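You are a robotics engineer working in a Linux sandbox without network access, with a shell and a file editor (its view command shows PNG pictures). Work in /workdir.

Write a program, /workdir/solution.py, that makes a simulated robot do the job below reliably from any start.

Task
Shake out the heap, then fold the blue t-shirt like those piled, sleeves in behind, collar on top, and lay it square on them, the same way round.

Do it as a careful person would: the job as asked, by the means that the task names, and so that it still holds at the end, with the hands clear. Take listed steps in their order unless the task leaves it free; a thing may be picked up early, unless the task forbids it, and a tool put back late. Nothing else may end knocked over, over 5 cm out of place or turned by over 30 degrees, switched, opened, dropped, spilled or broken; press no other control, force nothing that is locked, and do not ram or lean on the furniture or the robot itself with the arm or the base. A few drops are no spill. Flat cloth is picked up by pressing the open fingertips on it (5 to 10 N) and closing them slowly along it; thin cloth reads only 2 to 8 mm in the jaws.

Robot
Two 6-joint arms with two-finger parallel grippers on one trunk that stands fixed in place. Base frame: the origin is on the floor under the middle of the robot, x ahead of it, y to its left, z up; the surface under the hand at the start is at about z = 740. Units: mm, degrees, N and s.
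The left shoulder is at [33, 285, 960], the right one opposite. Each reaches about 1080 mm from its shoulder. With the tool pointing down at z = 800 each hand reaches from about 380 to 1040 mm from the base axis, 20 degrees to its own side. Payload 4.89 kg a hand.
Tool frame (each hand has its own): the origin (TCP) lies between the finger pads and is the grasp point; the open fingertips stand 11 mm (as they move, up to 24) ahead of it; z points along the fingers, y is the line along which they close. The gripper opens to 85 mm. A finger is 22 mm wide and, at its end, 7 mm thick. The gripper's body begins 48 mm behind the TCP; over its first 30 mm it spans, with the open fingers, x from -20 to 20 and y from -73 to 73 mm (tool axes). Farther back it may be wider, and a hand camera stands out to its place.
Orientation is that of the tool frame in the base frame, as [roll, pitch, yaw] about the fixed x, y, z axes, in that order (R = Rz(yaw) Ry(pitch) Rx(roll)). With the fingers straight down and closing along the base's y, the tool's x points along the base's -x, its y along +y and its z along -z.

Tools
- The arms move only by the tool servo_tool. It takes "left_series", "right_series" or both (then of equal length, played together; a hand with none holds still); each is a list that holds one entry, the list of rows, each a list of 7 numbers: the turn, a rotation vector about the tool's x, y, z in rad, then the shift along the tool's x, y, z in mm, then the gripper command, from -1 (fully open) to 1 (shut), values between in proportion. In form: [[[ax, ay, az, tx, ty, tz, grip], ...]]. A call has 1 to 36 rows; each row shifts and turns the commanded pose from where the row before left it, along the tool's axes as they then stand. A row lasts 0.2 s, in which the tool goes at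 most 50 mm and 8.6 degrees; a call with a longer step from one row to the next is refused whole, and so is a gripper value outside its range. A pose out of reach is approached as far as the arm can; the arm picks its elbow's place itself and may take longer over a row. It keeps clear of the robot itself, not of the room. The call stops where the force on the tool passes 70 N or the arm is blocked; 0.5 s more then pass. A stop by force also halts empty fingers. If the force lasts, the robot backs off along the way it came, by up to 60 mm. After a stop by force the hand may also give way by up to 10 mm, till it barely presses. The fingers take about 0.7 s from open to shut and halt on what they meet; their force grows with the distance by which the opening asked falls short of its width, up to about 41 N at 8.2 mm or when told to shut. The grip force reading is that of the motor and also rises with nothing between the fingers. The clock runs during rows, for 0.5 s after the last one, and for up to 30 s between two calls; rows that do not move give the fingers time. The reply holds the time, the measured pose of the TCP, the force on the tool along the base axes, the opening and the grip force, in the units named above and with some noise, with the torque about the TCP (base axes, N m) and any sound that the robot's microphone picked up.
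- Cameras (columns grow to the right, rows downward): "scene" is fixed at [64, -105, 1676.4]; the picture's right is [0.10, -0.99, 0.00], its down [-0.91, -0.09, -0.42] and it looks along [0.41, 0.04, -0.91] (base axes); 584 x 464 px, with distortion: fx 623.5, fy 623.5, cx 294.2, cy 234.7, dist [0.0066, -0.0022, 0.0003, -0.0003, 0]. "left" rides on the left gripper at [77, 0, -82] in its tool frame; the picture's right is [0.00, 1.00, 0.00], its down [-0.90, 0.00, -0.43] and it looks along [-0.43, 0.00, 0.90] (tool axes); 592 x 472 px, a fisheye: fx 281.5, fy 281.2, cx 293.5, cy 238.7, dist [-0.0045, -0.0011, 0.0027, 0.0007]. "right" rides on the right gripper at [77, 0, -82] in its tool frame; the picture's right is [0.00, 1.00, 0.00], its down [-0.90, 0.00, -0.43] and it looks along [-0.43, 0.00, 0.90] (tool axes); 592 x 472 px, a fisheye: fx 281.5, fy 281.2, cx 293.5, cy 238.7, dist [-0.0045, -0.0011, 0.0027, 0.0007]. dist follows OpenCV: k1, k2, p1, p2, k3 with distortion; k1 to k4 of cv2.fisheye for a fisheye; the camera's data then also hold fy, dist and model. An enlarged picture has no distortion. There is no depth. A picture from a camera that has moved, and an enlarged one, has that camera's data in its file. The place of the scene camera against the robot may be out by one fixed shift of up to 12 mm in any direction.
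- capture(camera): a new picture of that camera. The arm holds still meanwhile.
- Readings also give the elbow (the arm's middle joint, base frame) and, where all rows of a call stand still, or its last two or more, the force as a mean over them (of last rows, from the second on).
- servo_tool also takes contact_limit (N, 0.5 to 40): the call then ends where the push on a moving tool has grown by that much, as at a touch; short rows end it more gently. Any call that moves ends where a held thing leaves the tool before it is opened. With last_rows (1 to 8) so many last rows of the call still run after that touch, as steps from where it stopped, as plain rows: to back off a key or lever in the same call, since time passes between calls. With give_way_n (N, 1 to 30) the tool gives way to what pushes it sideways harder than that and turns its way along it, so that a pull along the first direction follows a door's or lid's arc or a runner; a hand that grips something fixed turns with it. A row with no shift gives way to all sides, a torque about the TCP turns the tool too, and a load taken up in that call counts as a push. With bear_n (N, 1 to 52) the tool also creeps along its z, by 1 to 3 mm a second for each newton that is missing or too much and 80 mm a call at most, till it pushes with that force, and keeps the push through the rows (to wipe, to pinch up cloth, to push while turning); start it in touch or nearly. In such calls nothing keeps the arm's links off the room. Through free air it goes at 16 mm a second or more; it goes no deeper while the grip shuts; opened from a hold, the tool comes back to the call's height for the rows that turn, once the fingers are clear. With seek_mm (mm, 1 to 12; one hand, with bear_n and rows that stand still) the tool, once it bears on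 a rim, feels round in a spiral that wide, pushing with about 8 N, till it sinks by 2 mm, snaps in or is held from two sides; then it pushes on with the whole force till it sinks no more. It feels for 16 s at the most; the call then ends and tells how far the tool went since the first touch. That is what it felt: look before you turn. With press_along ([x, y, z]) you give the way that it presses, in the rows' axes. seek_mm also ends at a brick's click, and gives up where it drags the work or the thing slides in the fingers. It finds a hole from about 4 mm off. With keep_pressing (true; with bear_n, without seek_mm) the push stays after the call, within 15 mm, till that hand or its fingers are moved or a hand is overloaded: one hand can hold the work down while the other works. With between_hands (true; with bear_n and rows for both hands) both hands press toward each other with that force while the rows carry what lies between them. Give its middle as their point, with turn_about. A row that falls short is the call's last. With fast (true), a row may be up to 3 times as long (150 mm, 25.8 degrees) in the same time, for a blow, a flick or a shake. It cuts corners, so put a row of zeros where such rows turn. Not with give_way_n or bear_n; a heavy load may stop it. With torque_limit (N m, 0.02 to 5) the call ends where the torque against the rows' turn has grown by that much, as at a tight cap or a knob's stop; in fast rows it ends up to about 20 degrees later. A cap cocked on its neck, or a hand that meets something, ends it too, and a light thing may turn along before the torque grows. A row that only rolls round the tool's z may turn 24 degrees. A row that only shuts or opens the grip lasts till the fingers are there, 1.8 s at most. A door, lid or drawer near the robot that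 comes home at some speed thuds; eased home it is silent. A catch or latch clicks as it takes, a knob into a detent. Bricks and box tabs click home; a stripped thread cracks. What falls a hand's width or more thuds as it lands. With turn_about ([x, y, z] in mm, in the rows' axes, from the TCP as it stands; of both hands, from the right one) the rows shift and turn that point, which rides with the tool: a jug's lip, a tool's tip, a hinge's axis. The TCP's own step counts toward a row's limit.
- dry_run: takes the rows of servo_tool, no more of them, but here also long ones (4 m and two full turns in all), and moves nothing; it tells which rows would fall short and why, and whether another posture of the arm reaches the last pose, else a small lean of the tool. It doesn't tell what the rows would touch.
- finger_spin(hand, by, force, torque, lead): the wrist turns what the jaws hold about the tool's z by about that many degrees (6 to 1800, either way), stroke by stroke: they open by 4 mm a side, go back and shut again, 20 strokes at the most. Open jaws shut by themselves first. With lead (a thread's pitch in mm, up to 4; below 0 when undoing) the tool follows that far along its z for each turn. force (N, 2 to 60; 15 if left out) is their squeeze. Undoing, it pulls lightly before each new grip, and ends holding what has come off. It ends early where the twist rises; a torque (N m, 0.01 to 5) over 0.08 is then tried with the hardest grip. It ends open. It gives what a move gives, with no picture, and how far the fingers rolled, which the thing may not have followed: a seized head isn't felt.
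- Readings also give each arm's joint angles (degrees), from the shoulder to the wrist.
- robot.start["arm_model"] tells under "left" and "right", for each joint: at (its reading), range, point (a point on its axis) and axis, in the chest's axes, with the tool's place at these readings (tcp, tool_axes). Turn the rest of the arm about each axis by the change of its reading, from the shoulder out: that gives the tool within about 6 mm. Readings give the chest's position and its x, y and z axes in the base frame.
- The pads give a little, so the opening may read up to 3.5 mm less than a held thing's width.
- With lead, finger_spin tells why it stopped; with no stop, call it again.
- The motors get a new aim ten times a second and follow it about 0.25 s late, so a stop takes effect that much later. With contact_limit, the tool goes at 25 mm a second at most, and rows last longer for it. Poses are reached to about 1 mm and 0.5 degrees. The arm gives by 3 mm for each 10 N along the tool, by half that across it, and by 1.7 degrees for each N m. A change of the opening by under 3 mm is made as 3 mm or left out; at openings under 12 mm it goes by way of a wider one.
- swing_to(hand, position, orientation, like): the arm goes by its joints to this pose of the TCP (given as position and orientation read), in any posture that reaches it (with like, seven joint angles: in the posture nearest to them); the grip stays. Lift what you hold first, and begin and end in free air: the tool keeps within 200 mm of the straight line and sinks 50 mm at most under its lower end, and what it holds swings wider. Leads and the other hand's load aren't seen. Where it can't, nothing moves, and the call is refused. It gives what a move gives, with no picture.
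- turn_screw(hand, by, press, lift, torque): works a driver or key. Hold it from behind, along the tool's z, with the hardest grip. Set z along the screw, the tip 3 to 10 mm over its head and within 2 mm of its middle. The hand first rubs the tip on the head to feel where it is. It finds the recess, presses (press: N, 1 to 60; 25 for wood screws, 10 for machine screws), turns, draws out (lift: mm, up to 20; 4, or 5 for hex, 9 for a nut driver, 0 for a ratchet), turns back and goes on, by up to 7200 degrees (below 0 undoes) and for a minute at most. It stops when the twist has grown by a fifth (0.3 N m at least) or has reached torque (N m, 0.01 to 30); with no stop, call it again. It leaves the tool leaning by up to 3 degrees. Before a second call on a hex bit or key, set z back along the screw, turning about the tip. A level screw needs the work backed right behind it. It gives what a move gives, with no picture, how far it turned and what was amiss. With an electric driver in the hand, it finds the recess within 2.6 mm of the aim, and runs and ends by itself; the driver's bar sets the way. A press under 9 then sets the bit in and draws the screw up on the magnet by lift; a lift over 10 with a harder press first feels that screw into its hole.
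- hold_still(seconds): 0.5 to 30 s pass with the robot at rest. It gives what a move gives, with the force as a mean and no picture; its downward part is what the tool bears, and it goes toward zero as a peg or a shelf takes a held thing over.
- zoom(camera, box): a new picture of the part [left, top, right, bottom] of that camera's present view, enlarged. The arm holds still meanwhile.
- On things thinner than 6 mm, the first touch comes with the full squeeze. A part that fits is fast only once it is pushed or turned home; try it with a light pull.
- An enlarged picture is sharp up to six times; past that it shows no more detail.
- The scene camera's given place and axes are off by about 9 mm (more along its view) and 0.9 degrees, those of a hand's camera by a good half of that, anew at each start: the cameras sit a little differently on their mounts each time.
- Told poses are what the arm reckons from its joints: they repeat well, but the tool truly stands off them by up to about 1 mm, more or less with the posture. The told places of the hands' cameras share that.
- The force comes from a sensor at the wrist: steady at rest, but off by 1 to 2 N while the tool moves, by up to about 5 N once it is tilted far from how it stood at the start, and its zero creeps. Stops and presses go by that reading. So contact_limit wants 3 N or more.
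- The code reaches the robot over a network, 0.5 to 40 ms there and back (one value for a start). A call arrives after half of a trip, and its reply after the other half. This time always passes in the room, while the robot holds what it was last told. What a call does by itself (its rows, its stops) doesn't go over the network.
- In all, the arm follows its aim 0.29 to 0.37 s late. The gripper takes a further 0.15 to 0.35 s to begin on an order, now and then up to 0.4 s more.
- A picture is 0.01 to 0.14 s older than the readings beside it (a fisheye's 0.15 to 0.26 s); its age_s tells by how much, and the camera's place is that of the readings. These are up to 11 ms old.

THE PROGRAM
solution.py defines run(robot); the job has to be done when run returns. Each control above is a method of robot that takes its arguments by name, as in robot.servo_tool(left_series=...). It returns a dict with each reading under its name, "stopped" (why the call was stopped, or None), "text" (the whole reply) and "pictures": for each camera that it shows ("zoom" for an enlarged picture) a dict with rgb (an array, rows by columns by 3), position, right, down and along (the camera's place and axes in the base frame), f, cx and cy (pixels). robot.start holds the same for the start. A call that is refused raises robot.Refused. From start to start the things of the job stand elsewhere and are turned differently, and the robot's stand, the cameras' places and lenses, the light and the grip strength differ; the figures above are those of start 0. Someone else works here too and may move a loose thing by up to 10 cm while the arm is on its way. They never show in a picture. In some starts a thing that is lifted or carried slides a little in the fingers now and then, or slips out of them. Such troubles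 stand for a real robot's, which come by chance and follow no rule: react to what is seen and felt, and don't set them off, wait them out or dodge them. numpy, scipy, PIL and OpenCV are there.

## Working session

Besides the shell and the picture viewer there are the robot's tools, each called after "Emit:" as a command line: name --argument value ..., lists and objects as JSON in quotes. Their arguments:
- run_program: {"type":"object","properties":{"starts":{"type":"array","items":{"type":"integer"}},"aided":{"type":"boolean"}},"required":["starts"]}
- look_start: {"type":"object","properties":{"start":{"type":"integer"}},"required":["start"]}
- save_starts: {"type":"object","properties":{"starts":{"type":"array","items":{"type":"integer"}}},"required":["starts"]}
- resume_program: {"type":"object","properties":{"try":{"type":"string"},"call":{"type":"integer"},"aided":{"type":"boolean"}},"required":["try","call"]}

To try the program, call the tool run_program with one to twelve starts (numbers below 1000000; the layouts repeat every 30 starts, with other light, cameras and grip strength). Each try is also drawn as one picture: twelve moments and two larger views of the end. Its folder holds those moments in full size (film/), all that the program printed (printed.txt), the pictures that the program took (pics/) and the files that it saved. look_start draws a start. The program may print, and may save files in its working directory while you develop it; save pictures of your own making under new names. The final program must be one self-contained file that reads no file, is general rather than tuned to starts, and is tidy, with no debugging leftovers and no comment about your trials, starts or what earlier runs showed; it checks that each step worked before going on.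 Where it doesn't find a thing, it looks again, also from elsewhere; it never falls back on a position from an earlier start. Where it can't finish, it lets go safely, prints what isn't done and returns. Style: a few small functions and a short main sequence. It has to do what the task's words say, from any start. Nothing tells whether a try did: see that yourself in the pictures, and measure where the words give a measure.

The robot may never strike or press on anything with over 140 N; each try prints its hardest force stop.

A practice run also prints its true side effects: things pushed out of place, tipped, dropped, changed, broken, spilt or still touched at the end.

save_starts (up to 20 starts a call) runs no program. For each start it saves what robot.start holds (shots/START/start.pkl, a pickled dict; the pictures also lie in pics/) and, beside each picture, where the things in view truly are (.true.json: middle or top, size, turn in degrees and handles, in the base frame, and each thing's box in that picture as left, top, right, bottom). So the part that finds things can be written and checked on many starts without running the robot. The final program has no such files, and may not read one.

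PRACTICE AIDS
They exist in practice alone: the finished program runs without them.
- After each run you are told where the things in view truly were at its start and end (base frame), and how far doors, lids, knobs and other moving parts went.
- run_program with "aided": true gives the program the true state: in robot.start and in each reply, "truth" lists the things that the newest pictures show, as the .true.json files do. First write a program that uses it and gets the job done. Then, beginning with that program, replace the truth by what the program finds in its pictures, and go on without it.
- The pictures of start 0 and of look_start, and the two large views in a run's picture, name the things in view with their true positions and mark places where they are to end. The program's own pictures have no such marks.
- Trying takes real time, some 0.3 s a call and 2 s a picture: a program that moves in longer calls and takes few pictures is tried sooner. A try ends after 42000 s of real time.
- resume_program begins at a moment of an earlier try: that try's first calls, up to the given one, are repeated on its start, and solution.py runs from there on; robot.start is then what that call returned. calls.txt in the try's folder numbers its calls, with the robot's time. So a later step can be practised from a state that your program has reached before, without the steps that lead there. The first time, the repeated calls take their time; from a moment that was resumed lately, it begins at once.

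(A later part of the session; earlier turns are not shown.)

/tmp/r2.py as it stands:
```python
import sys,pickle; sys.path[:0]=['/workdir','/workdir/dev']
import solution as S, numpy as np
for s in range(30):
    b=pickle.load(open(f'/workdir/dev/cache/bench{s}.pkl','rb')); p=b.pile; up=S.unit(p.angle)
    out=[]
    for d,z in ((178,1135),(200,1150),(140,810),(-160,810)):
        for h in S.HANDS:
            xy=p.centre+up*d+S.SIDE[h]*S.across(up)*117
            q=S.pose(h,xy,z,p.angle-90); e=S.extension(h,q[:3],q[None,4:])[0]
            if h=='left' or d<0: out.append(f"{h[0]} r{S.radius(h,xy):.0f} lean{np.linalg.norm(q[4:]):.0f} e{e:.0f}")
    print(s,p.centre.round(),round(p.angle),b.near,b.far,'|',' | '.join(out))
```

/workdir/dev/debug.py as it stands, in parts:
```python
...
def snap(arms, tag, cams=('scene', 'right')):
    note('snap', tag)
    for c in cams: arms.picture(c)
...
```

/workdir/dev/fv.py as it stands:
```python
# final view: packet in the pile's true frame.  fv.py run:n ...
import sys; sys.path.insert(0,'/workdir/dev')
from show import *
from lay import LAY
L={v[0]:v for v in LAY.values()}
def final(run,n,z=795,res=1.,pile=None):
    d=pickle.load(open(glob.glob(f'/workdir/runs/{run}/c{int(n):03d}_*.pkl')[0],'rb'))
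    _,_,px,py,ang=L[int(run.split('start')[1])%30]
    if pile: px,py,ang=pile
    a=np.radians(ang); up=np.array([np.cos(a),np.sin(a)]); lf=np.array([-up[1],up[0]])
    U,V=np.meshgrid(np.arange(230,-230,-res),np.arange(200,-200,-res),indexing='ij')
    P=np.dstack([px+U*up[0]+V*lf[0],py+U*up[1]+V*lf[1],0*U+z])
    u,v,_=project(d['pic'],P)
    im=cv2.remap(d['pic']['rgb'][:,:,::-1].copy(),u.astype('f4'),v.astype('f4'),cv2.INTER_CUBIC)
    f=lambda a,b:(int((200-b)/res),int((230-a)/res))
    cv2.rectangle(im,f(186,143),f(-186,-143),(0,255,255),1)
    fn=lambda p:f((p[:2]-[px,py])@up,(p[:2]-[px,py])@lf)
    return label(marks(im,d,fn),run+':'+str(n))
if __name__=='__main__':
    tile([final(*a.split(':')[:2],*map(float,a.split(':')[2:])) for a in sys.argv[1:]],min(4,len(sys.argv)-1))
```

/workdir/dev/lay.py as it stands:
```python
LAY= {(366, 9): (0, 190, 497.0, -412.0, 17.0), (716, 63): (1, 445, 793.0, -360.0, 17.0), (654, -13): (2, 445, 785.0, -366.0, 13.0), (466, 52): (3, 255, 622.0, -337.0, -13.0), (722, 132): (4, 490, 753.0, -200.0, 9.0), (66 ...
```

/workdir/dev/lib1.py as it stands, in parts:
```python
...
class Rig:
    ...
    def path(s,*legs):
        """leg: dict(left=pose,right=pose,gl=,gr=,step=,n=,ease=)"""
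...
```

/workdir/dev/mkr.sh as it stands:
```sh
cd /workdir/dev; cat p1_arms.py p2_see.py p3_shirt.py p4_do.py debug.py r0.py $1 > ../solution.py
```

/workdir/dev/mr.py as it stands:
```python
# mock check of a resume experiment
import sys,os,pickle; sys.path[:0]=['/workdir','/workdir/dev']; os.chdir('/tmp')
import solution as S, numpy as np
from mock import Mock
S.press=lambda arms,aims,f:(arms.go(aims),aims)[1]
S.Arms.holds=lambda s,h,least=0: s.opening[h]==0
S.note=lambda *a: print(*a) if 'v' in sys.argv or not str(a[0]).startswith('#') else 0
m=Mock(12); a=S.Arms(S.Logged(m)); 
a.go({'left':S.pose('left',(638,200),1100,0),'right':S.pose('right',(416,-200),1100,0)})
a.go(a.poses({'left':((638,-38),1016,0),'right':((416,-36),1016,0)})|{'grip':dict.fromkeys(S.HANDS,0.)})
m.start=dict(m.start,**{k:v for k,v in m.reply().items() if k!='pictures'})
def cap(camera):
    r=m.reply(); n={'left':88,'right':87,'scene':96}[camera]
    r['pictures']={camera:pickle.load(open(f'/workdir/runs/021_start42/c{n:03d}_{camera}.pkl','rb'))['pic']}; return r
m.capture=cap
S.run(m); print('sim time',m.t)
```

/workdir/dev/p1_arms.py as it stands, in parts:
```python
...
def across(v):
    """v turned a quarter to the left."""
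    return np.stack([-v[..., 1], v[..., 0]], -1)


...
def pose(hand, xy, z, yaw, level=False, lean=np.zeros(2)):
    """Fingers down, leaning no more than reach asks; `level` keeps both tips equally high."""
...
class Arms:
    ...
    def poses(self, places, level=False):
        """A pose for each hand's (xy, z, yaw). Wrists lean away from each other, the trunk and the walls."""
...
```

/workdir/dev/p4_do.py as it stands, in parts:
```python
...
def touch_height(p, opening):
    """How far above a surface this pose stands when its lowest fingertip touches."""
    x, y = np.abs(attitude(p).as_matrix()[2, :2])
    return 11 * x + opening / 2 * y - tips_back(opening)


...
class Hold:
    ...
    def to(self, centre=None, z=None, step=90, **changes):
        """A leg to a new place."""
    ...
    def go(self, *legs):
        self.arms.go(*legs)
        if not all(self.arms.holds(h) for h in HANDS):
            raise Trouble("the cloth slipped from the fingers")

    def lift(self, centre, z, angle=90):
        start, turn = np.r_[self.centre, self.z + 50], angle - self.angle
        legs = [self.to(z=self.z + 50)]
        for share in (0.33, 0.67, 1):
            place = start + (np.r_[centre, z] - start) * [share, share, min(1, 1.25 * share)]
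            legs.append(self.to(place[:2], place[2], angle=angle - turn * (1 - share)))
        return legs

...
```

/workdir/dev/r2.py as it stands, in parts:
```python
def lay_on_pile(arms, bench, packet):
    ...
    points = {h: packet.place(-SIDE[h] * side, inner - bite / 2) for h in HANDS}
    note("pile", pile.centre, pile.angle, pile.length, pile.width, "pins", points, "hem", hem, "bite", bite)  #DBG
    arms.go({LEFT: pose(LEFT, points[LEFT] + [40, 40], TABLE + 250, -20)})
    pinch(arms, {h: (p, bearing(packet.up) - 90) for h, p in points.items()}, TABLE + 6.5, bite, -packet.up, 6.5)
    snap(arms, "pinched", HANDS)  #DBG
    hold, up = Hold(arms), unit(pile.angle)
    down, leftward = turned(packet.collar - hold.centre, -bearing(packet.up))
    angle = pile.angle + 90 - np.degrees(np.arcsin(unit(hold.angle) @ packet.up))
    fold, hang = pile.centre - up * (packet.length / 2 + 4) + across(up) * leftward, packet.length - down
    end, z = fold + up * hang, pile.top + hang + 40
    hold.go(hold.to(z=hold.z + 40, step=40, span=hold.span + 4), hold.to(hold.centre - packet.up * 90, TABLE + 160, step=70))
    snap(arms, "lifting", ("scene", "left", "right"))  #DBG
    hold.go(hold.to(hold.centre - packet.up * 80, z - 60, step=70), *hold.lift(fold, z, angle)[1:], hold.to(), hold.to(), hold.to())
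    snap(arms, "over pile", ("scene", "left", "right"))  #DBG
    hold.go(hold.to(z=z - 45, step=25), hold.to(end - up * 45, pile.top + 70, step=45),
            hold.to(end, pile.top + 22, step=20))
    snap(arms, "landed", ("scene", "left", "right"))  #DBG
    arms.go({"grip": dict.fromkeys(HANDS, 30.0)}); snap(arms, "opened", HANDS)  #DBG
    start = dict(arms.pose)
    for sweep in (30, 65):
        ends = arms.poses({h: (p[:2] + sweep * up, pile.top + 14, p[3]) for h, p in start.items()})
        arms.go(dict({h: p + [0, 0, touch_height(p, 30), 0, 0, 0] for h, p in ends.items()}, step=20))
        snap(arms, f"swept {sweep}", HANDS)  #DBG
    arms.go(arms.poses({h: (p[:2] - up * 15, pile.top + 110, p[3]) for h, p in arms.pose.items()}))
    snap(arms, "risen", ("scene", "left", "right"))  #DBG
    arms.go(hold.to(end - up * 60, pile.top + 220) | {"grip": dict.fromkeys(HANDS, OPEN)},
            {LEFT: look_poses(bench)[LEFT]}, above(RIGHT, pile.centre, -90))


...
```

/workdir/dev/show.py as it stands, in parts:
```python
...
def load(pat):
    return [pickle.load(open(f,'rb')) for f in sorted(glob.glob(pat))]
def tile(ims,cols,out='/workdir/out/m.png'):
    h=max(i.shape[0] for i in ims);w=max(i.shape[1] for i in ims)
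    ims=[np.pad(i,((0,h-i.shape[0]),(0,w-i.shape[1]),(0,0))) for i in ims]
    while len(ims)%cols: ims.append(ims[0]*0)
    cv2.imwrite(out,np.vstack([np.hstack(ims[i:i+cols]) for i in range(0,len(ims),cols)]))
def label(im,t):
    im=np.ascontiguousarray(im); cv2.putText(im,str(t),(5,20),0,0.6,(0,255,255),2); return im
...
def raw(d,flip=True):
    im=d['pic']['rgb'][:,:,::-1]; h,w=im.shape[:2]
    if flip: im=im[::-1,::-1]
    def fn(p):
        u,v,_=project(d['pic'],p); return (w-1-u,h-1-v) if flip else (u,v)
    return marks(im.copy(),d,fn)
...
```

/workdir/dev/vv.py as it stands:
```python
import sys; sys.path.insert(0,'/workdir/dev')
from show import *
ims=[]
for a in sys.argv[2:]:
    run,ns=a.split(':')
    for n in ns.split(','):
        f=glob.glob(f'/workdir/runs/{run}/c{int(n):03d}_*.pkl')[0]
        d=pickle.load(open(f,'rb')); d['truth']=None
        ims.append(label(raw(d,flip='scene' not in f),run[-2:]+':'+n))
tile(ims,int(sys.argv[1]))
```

View /workdir/out/m1.png

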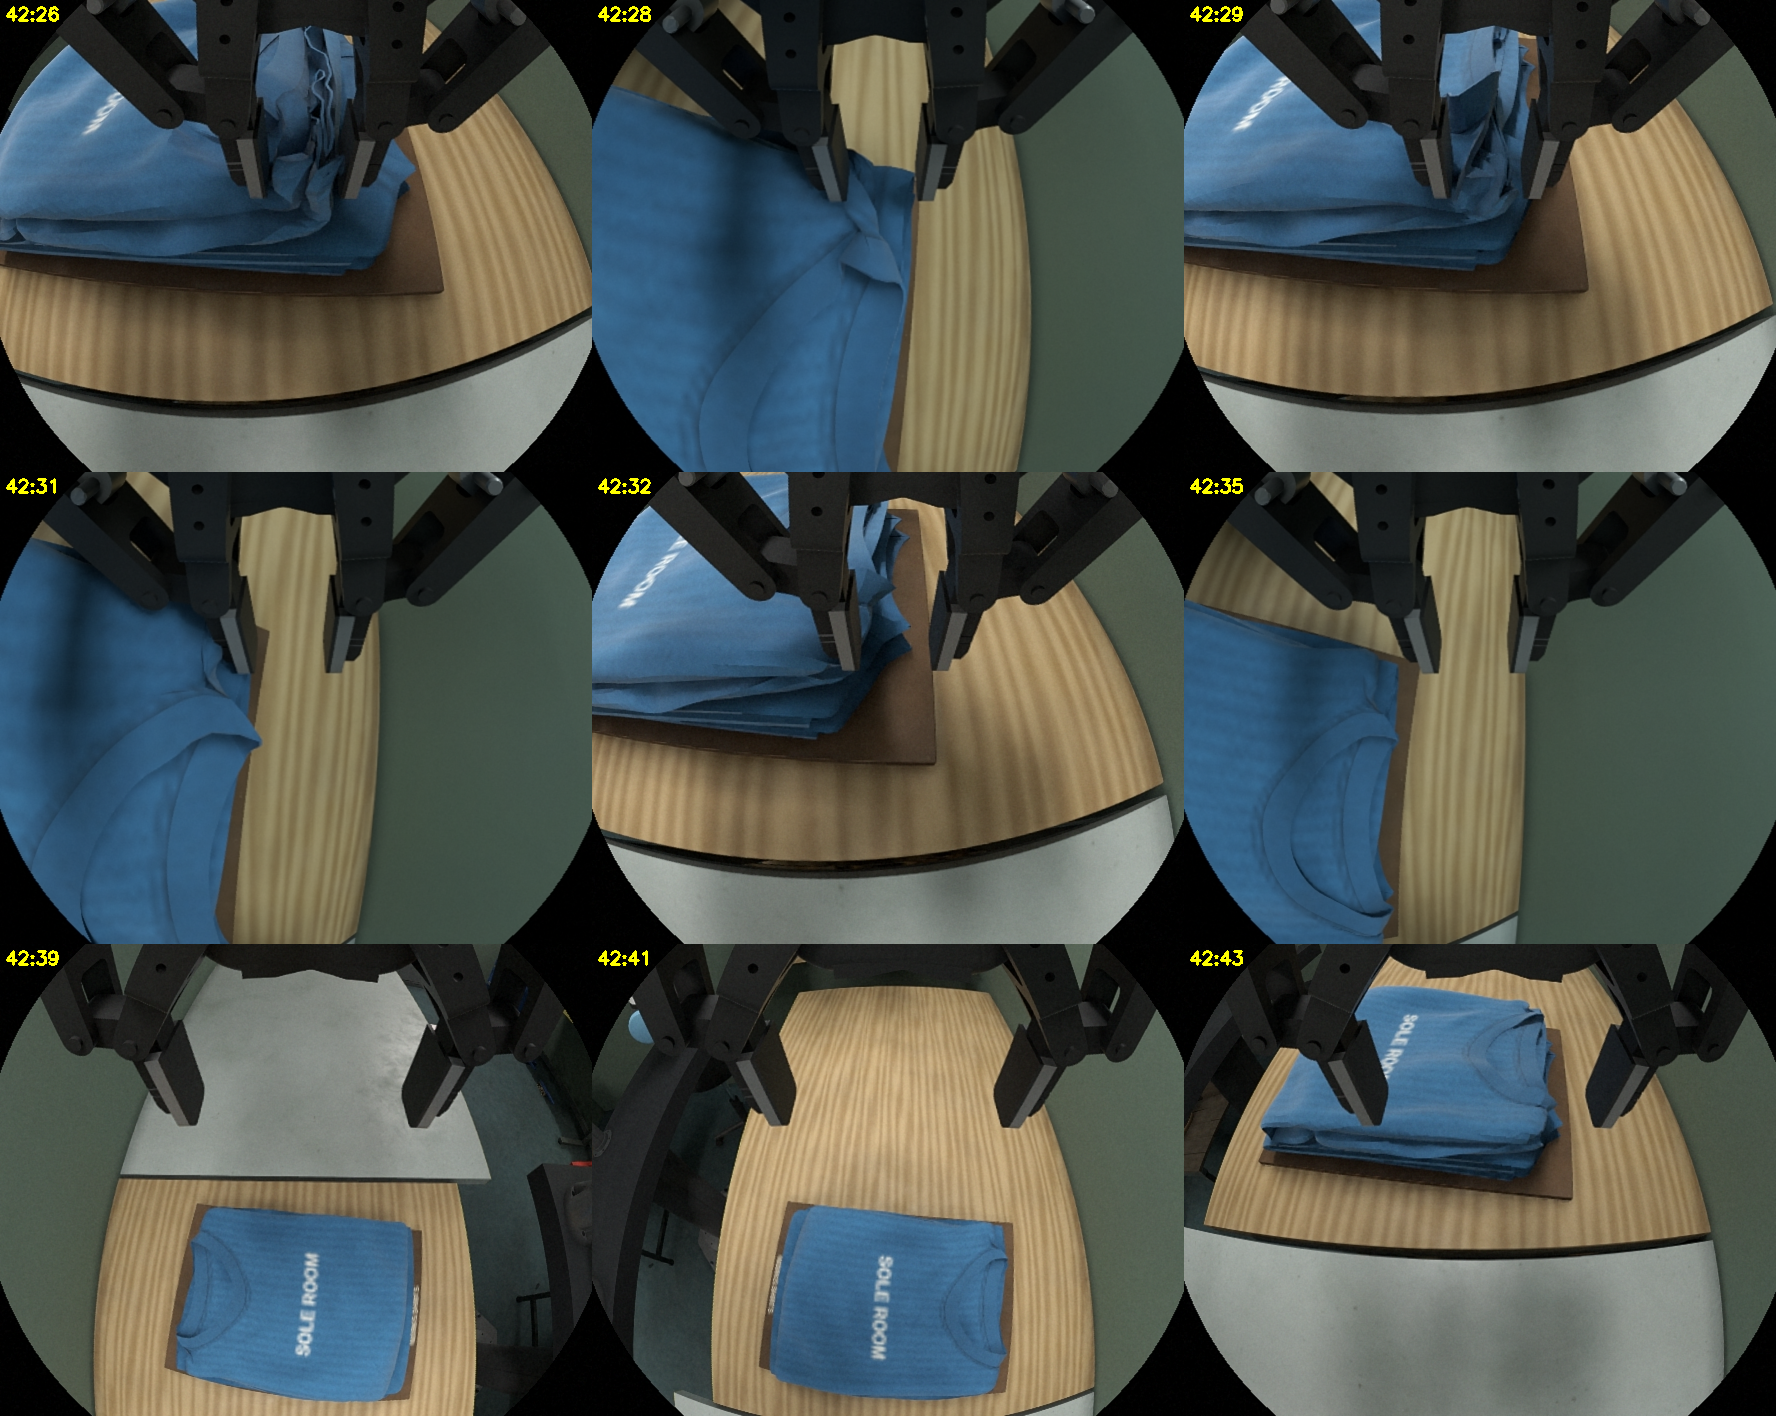

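```bash
cd /workdir; python dev/fv.py 023_start42:4:785 023_start42:39:803 023_start42:41:803 022_start42:33:803; python - <<'E'
import sys; sys.path.insert(0,'/workdir/dev')
from lay import LAY
print([v for v in LAY.values() if v[0]==12])
import json,glob
for f in sorted(glob.glob('/workdir/runs/023_start42/*'))[:100]:
    if not f.endswith('.pkl'): print(f)
print(json.load(open('/workdir/shots/12/pics/000_right.true.json')))
E
```

```text
[(12, 380, 719.0, -312.0, -6.0)]
/workdir/runs/023_start42/calls.txt
/workdir/runs/023_start42/film
/workdir/runs/023_start42/film.png
/workdir/runs/023_start42/log.txt
/workdir/runs/023_start42/pics
/workdir/runs/023_start42/printed.txt
/workdir/runs/023_start42/solution.py
/workdir/runs/023_start42/texts.txt
{'time_s': 0.0, 'things': [{'name': 'blue works t-shirt', 'centre': [628.0, 112.0, 786.0], 'corners': [[541.0, 204.0, 749.0], [579.0, 0.0, 808.0], [754.0, 52.0, 755.0], [667.0, 230.0, 745.0]], 'top_z': 881.0, 'own_corners': [[734.0, 109.0, 742.0], [698.0, 114.0, 741.0], [703.0, 185.0, 770.0], [707.0, 171.0, 744.0]], 'lies_open': 0.13, 'neck': [565.0, 110.0, 819.0], 'box': [413, 155, 521, 297]}, {'name': 'folded blue t-shirt', 'centre': [719.0, -312.0, 777.0], 'size': [286.0, 372.0, 20.0], 'yaw': -96.0, 'tilt': 0, 'foot_top_z': [768.0, 787.0], 'box': [120, 172, 302, 360]}, {'name': 'folded blue t-shirt', 'centre': [735.0, -315.0, 757.0], 'size': [286.0, 372.0, 20.0], 'yaw': -98.0, 'tilt': 0, 'foot_top_z': [744.0, 770.0], 'box': [135, 170, 310, 336]}, {'name': 'shirt board', 'centre': [715.0, -307.0, 744.0], 'size': [300.0, 405.0, 8.0], 'yaw': -97.0, 'tilt': 0, 'foot_top_z': [740.0, 748.0], 'box': [127, 143, 321, 360]}]}
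```

View /workdir/out/m.png

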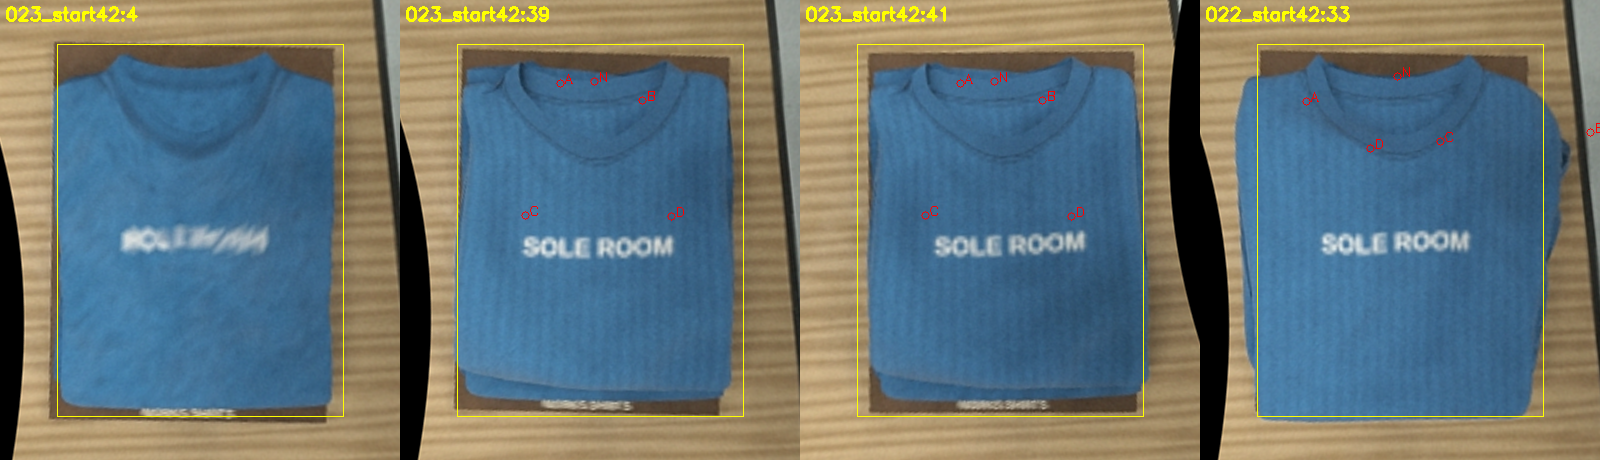

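```bash
cd /workdir; python - <<'E'
import pickle,glob,numpy as np
for run,ns in (('023_start42',(4,11,15,19,23,26,29,32,39)),('022_start42',(4,18,33)),('018_start49',(112,121))):
  for n in ns:
    d=pickle.load(open(glob.glob(f'runs/{run}/c{n:03d}_*.pkl')[0],'rb')); t=d['truth']; c=np.array(t['corners'])
    print(run,n,t['centre'],c.astype(int).tolist(),'top',t['top_z'],np.linalg.norm((c-np.roll(c,1,0))[:,:2],axis=1).round())
E
python - <<'E'
import sys; sys.path.insert(0,'/workdir/dev')
from show import *
ims=[]
for n,box in ((43,(50,60,290,240)),(23,(0,130,240,310)),(26,(0,130,240,310)),(36,(0,100,320,340)),(19,(180,160,420,340))):
    d=pickle.load(open(glob.glob(f'/workdir/runs/023_start42/c{n:03d}_*.pkl')[0],'rb')); d['truth']=None
    im=raw(d)[box[1]:box[3],box[0]:box[2]]; ims.append(label(cv2.resize(np.clip(im*1.5,0,255).astype('u1'),(720,540),interpolation=cv2.INTER_CUBIC),n))
d=pickle.load(open(glob.glob(f'/workdir/runs/023_start42/c038_*.pkl')[0],'rb')); ims.append(cv2.resize(raw(d,False)[200:440,300:584],(640,540)))
tile(ims,3)
E
```

```text
023_start42 4 [533.0, 137.0, 751.0] [[409, 307, 743], [404, -19, 753], [663, -20, 758], [666, 297, 746]] top 777.0 [257. 326. 259. 317.]
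023_start42 11 [532.0, 137.0, 751.0] [[399, 272, 764], [403, -16, 753], [662, -17, 759], [667, 273, 745]] top 777.0 [268. 288. 259. 290.]
023_start42 15 [532.0, 111.0, 792.0] [[398, 173, 914], [403, -17, 752], [662, -20, 756], [666, 178, 893]] top 923.0 [268. 190. 259. 198.]
023_start42 19 [538.0, -295.0, 974.0] [[513, -423, 866], [556, -434, 856], [609, -193, 851], [544, -159, 1110]] top 1141.0 [266.  44. 247.  73.]
023_start42 23 [701.0, -309.0, 804.0] [[554, -429, 813], [814, -454, 791], [848, -193, 794], [600, -167, 811]] top 839.0 [266. 261. 263. 249.]
023_start42 26 [701.0, -309.0, 803.0] [[553, -428, 813], [822, -452, 802], [847, -192, 805], [600, -167, 810]] top 839.0 [265. 270. 261. 248.]
023_start42 29 [705.0, -310.0, 802.0] [[555, -428, 813], [848, -452, 795], [887, -203, 803], [601, -167, 811]] top 838.0 [265. 294. 252. 288.]
023_start42 32 [707.0, -310.0, 802.0] [[559, -430, 792], [857, -450, 794], [891, -201, 793], [602, -168, 814]] top 836.0 [266. 299. 251. 291.]
023_start42 39 [707.0, -310.0, 802.0] [[559, -430, 792], [855, -451, 803], [890, -200, 795], [602, -168, 813]] top 836.0 [266. 297. 253. 290.]
022_start42 4 [533.0, 142.0, 751.0] [[404, 313, 753], [397, -4, 761], [663, -12, 751], [665, 297, 747]] top 777.0 [261. 317. 266. 309.]
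022_start42 18 [919.0, -337.0, 1010.0] [[872, -490, 866], [930, -495, 865], [985, -192, 866], [913, -198, 922]] top 1178.0 [295.  58. 308.  72.]
022_start42 33 [700.0, -315.0, 799.0] [[523, -425, 795], [837, -480, 778], [876, -182, 806], [548, -160, 797]] top 824.0 [266. 319. 301. 329.]
018_start49 112 [468.0, 153.0, 750.0] [[333, 327, 748], [319, 10, 750], [607, 0, 755], [613, 318, 748]] top 780.0 [280. 317. 288. 318.]
018_start49 121 [631.0, -356.0, 804.0] [[485, -489, 792], [725, -514, 798], [774, -232, 797], [517, -198, 800]] top 855.0 [293. 241. 286. 259.]
```

View /workdir/out/m.png

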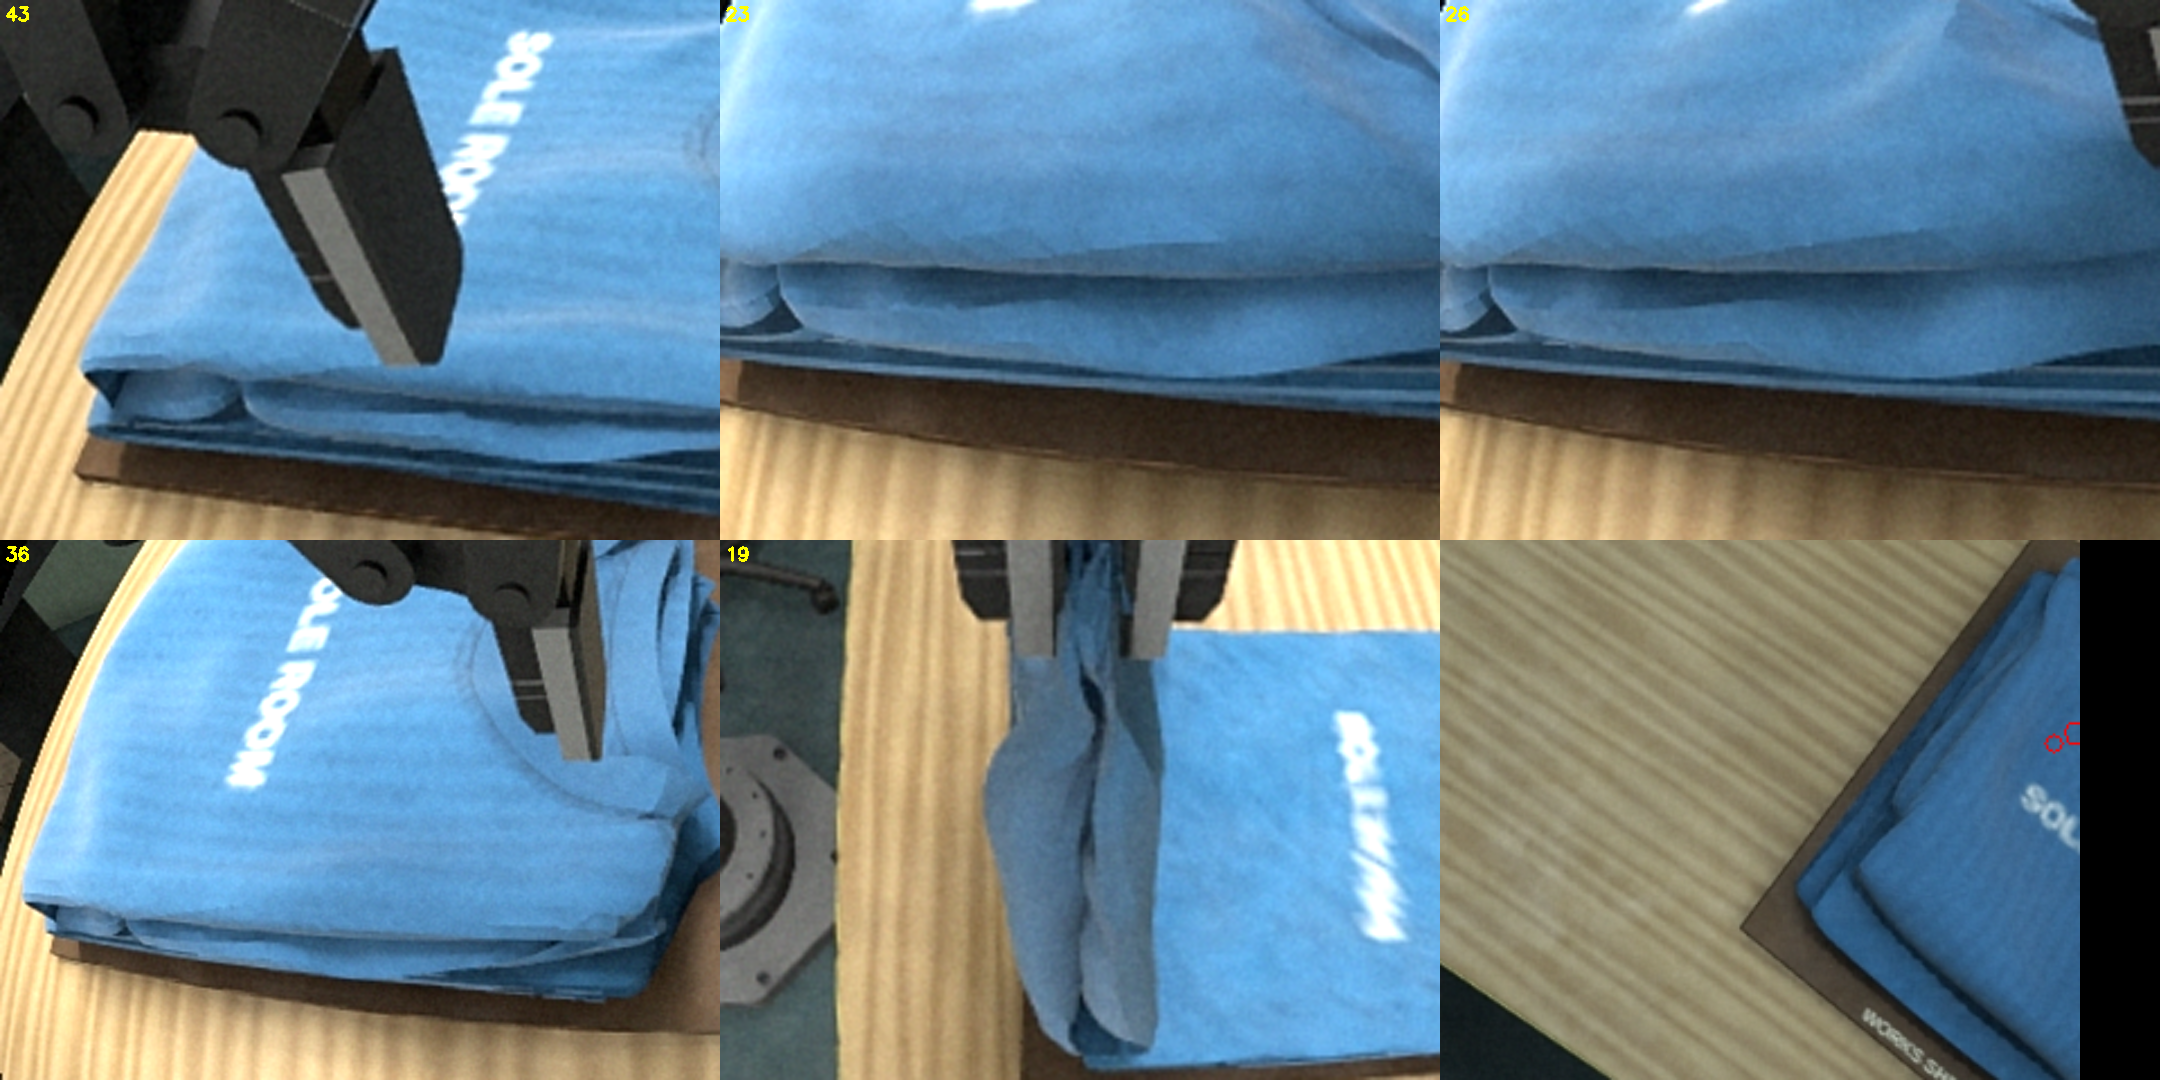

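```bash
cd /workdir; python - <<'E'
s=open('dev/r2.py').read()
a=s.index("    fold, hang = pile.centre"); b=s.index("    snap(arms, \"risen\"")
s=s[:a]+'''    fold, hang = pile.centre - up * packet.length / 2 + across(up) * leftward, packet.length - down
    start, end, z = fold - up * 45, fold + up * (hang + 4), pile.top + hang
    hold.go(hold.to(z=hold.z + 40, step=40, span=hold.span + 4), hold.to(hold.centre - packet.up * 170, z - 15, step=70),
            *hold.lift(start, z + 50, angle)[1:], *[hold.to()] * 2)
    snap(arms, "over pile", ("right",))  #DBG
    hold.go(hold.to()); snap(arms, "over pile", ("right",))  #DBG
    hold.go(hold.to(z=z - 20, step=24)); snap(arms, "low", ("scene", "left", "right"))  #DBG
    hold.go(hold.to(fold + up * 10, step=28), hold.to(end - up * 65, pile.top + 62, step=45),
            hold.to(end, pile.top + 22, step=20))
    snap(arms, "landed", ("scene", "left", "right"))  #DBG
    ends = arms.poses({h: (p[:2] + 75 * up, pile.top + 12, p[3]) for h, p in arms.pose.items()})
    arms.go({"grip": dict.fromkeys(HANDS, 30.0)}, dict({h: p + [0, 0, touch_height(p, 30), 0, 0, 0] for h, p in ends.items()}, step=20))
    snap(arms, "swept", HANDS)  #DBG
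    arms.go(arms.poses({h: (p[:2] - up * 15, pile.top + 110, p[3]) for h, p in arms.pose.items()}))
'''+s[b:]
open('dev/r3.py','w').write(s)
E
sh dev/mkr.sh r3.py; python dev/mr.py v 2>&1 | cut -c1-200 | grep -v "cap " | tail -22
```

```text
#12 rows 14 t=20.4 (+3.3) real 0 |l [ 509 -176 1148] F[0 0 0] w4.0 |r [ 485 -403 1148] F[0 0 0] w4.0 
snap over pile
#14 rows 1 t=21.1 (+0.7) real 0 |l [ 509 -176 1148] F[0 0 0] w4.0 |r [ 485 -403 1148] F[0 0 0] w4.0 
snap over pile
#16 rows 3 t=22.2 (+1.1) real 0 |l [ 509 -176 1078] F[0 0 0] w4.0 |r [ 485 -403 1078] F[0 0 0] w4.0 
snap low
#20 rows 13 t=25.3 (+3.1) real 0 |l [ 835 -206  828] F[0 0 0] w4.0 |r [ 821 -437  831] F[0 0 0] w4.0 
snap landed
#24 rows 5 t=26.8 (+1.5) real 0 |l [ 901 -209  824] F[0 0 0] w30.0 |r [ 896 -445  820] F[0 0 0] w30.0 
snap swept
#27 rows 2 t=27.7 (+0.9) real 0 |l [ 889 -209  911] F[0 0 0] w30.0 |r [ 881 -444  919] F[0 0 0] w30.0 
snap risen
#31 rows 22 t=32.6 (+4.9) real 0 |l [ 693  456 1104] F[0 0 0] w85.0 |r [ 716 -389 1124] F[0 0 0] w85.0 
snap end
topped over 0.0 print 796 771 [-6.6  0.1] [-6.3 -0.8]
slope -0.004226206036210479
topped True
#34 rows 10 t=35.1 (+2.5) real 0 |r [ 716 -235 1124] F[0 0 0] w85.0 
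snap turned
#36 rows 4 t=36.4 (+1.3) real 0 |r [ 806 -512  934] F[0 0 0] w85.0 
snap turned
sim time 36.39999999999998
```

Emit:
resume_program --try "021_start42" --call 81 --aided true

```text
start 42: the program ran to its end; ended at 201 s after 37 calls; force stops 0; side effects: none; picture: runs/024_start42/film.png
truly, at the start (base frame, mm): blue works t-shirt middle [628.0, 112.0, 786.0], its own corners (two of the hem, then the upper outer ends) [[734.0, 109.0, 742.0], [698.0, 114.0, 741.0], [703.0, 185.0, 770.0], [707.0, 171.0, 744.0]], the middle of its top edge [565.0, 110.0, 819.0], 13% lying open; folded blue t-shirt middle [719.0, -312.0, 777.0], turned -96.0 degrees; folded blue t-shirt middle [735.0, -315.0, 757.0], turned -98.0 degrees; shirt board middle [715.0, -307.0, 744.0], turned -97.0 degrees
truly, at the end (base frame, mm): blue works t-shirt middle [737.0, -306.0, 799.0], its own corners (two of the hem, then the upper outer ends) [[899.0, -298.0, 797.0], [873.0, -371.0, 800.0], [783.0, -237.0, 801.0], [752.0, -384.0, 797.0]], the middle of its top edge [901.0, -328.0, 802.0], 26% lying open; folded blue t-shirt middle [719.0, -312.0, 777.0], turned -96.0 degrees; folded blue t-shirt middle [735.0, -315.0, 757.0], turned -98.0 degrees; shirt board middle [715.0, -308.0, 744.0], turned -97.0 degrees
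```

```bash
cd /workdir; cut -c1-200 runs/024_start42/log.txt; cat > dev/tc.py <<'E'
import pickle,glob,sys,numpy as np
for f in sorted(glob.glob(f'/workdir/runs/{sys.argv[1]}/c*_right.pkl'))[int(sys.argv[2]) if len(sys.argv)>2 else 0:]:
    t=pickle.load(open(f,'rb'))['truth']
    if t: c=np.array(t['corners']); print(f[-14:-10],t['centre'],c.astype(int).tolist(),'top',t['top_z'],np.linalg.norm((c-np.roll(c,1,0))[:,:2],axis=1).round())
E
python dev/tc.py 024_start42; python dev/fv.py 024_start42:4:785 024_start42:33:803 024_start42:35:803; cp out/m.png out/m1.png; python dev/vv.py 3 024_start42:17,18,19,21,22,23,26,27,37
```

```text
#1 rows 10 t=162.4 (+2.6) real 118 |l [642 246 785] F[-1.5 -1.   1.6] w4.0 |r [418 248 783] F[1.6 0.3 1. ] w6.0 
#2 rows 8 t=165.2 (+2.8) real 112 |l [640 282 855] F[ 0.   0.1 -0.2] w30.0 |r [423  57 964] F[ 0.3  1.  -1. ] w30.0 
#3 rows 12 t=168.2 (+3.0) real 11 |l [ 530   70 1123] F[-0.1  0.3 -0.6] w30.0 |r [ 719 -388 1128] F[ 0.   1.2 -0.4] w30.0 
#4 cap right [[571, 292, 744], [484, 282, 745], [615, 192, 748], [455, 184, 753]] [532.0, 310.0, 742.0] 0.27
#5 cap left
strip [529.2 325.3] 90.56 len 350.5 w [270.9 290.2] bulge 3.64 skew 0.12 letters 0
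pile [ 716.8 -311.9] -5.95 358.07 281.07 pins {'left': array([641. , 292.4]), 'right': array([418.1, 290.2])} hem 30.01 bite 56.01
#6 rows 4 t=170.9 (+2.7) real 7 |l [ 680  331 1012] F[-0.5  0.3 -0.3] w30.0 
#7 rows 12 t=174.7 (+3.8) real 55 |l [641 294 784] F[-0.5  0.   0.2] w56.0 |r [417 289 781] F[-0.1  1.  -1.1] w56.0 
#8 rows 3 t=175.9 (+1.2) real 54 |l [642 295 765] F[-1.3  0.6  5.1] w56.4 |r [417 292 764] F[0.5 1.4 6.7] w56.8 
press left 737.6 4.9 right 737.6 7.8
#9 rows 11 t=178.8 (+2.9) real 134 |l [643 273 770] F[-0.5  3.6 12.1] w8.0 |r [418 270 770] F[2.3 5.  9. ] w8.0 
snap pinched
#10 cap left
#11 cap right [[577, 277, 769], [483, 273, 764], [615, 194, 749], [457, 188, 753]] [535.0, 288.0, 754.0] 0.24
#12 rows 14 t=182.2 (+3.4) real 281 |l [ 509 -180 1139] F[ 0.1 -1.  -0.1] w6.4 |r [ 484 -404 1141] F[-0.7  1.3 -1.5] w7.2 
snap over pile
#13 cap right [[498, -248, 1135], [492, -337, 1128], [493, -212, 1009], [496, -367, 1009]] [480.0, -286.0, 1129.0] 0.06
#14 rows 1 t=183.1 (+0.9) real 87 |l [ 510 -176 1148] F[ 0.  -2.1 -1.1] w6.4 |r [ 487 -403 1148] F[-0.3  1.9 -1.6] w7.2 
snap over pile
#15 cap right [[498, -244, 1143], [493, -336, 1135], [494, -210, 1018], [498, -363, 1017]] [483.0, -283.0, 1137.0] 0.06
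#16 rows 3 t=184.3 (+1.2) real 147 |l [ 510 -175 1077] F[-0.4 -1.4 -0.3] w6.4 |r [ 486 -402 1077] F[-1.   1.7 -1. ] w7.2 
snap low
#17 cap scene
#18 cap left
#19 cap right [[498, -243, 1072], [493, -335, 1064], [492, -208, 948], [495, -362, 946]] [482.0, -283.0, 1066.0] 0.06
#20 rows 13 t=187.6 (+3.3) real 259 |l [ 834 -204  830] F[-1.7 -2.4  1.6] w6.8 |r [ 822 -437  834] F[-0.9  2.9 -0.2] w7.2 
snap landed
#21 cap scene
#22 cap left
#23 cap right [[824, -275, 830], [827, -369, 822], [753, -238, 801], [735, -385, 797]] [814.0, -317.0, 821.0] 0.23
#24 rows 5 t=190.0 (+2.4) real 114 |l [ 903 -209  823] F[ 0.3 -1.1  0.3] w29.6 |r [ 896 -445  819] F[-0.5  0.4 -0.3] w30.4 
snap swept
#25 cap left
#26 cap right [[899, -298, 797], [874, -371, 800], [784, -237, 800], [752, -384, 796]] [902.0, -328.0, 802.0] 0.26
#27 rows 2 t=191.1 (+1.1) real 45 |l [ 889 -208  910] F[ 1.2 -1.5 -0.6] w29.6 |r [ 881 -443  919] F[ 0.   1.2 -0.4] w30.4 
snap risen
#28 cap scene
#29 cap left
#30 cap right [[899, -298, 797], [873, -371, 800], [783, -237, 801], [752, -384, 797]] [901.0, -328.0, 802.0] 0.26
#31 rows 22 t=196.1 (+5.0) real 26 |l [ 693  456 1104] F[0.5 0.2 0.1] w85.2 |r [ 718 -389 1125] F[ 0.3  0.2 -0.9] w85.2 
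snap end
#32 cap scene
#33 cap right [[899, -298, 797], [873, -371, 800], [783, -237, 801], [752, -384, 797]] [901.0, -328.0, 802.0] 0.26
topped over 836.0 print 795 734 [-6.8 -0.3] [21.3  5.4]
topped False
#34 rows 10 t=198.8 (+2.7) real 12 |r [ 717 -235 1123] F[-0.1  0.6  0.5] w85.2 
snap turned
#35 cap right [[899, -298, 797], [873, -371, 800], [783, -237, 801], [752, -384, 797]] [901.0, -328.0, 802.0] 0.26
#36 rows 4 t=201.1 (+2.3) real 8 |r [ 808 -511  935] F[-0.1  0.3 -0.4] w85.2 
snap turned
#37 cap right [[899, -298, 797], [873, -371, 800], [783, -237, 801], [752, -384, 797]] [901.0, -328.0, 802.0] 0.26
c004 [534.0, 137.0, 751.0] [[409, 307, 744], [406, -20, 754], [665, -17, 759], [666, 299, 747]] top 778.0 [257. 327. 259. 316.]
c011 [534.0, 139.0, 751.0] [[398, 272, 768], [405, -14, 754], [664, -14, 759], [670, 270, 747]] top 778.0 [272. 286. 259. 284.]
c013 [502.0, -292.0, 976.0] [[480, -422, 1141], [519, -433, 846], [568, -177, 851], [509, -154, 1114]] top 1144.0 [270.  41. 261.  63.]
c015 [504.0, -288.0, 984.0] [[483, -421, 1148], [523, -428, 865], [568, -174, 860], [509, -150, 1123]] top 1152.0 [272.  41. 258.  64.]
c019 [501.0, -287.0, 913.0] [[482, -420, 1077], [517, -426, 793], [576, -177, 795], [510, -150, 1052]] top 1081.0 [271.  36. 256.  71.]
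c023 [710.0, -308.0, 801.0] [[553, -426, 790], [825, -454, 794], [851, -190, 797], [584, -160, 798]] top 840.0 [268. 273. 265. 269.]
c026 [738.0, -306.0, 799.0] [[567, -416, 794], [882, -455, 783], [925, -220, 770], [617, -151, 804]] top 827.0 [270. 317. 239. 316.]
c030 [737.0, -306.0, 799.0] [[567, -416, 794], [882, -457, 792], [925, -216, 772], [616, -151, 803]] top 828.0 [269. 318. 245. 316.]
c033 [737.0, -306.0, 799.0] [[567, -416, 794], [882, -457, 792], [925, -216, 773], [616, -151, 803]] top 828.0 [269. 318. 245. 316.]
c035 [737.0, -306.0, 799.0] [[567, -416, 794], [882, -457, 792], [925, -216, 773], [616, -151, 803]] top 828.0 [269. 318. 245. 316.]
c037 [737.0, -306.0, 799.0] [[567, -416, 794], [882, -457, 792], [925, -216, 773], [616, -151, 803]] top 828.0 [269. 318. 245. 316.]Traceback (most recent call last):
  File "/workdir/dev/vv.py", line 7, in <module>
    f=glob.glob(f'/workdir/runs/{run}/c{int(n):03d}_*.pkl')[0]
      ~~~~~~~~~~~~~~~~~~~~~~~~~~~~~~~~~~~~~~~~~~~~~~~~~~~~~^^^
IndexError: list index out of range
```

View /workdir/out/m1.png

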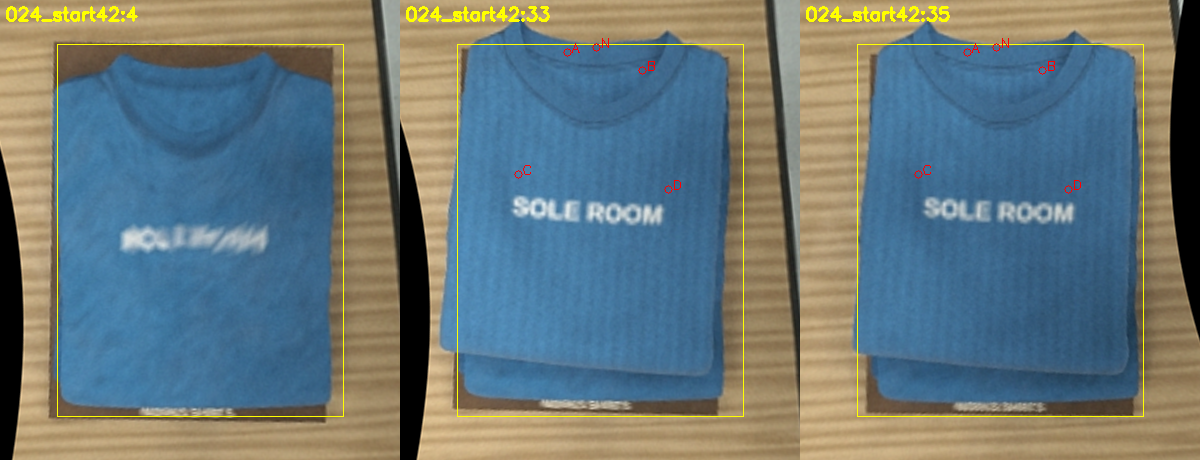

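View /workdir/out/m.png

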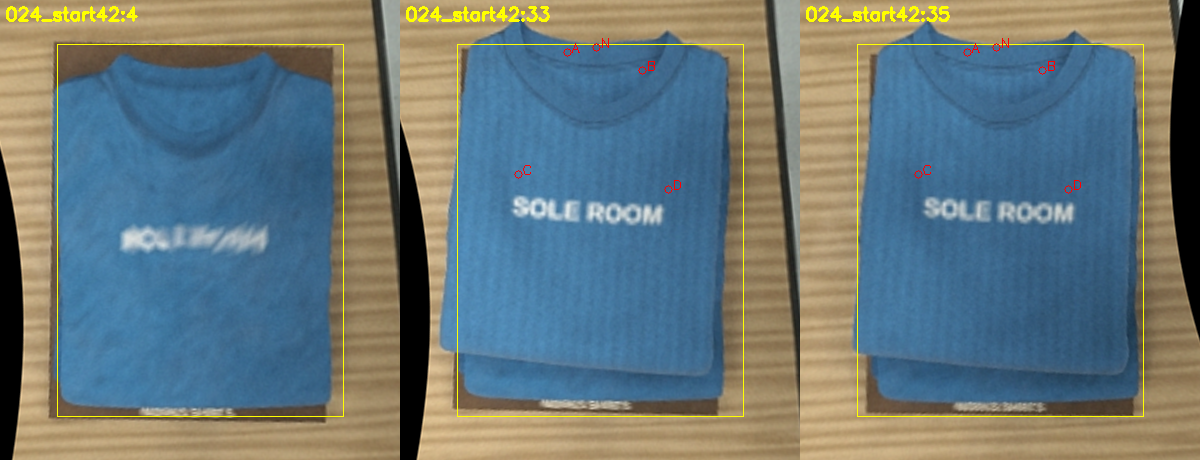

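```bash
cd /workdir; python dev/vv.py 3 024_start42:17,18,19,21,22,23,25,26,37
```

```text
(no output)
```

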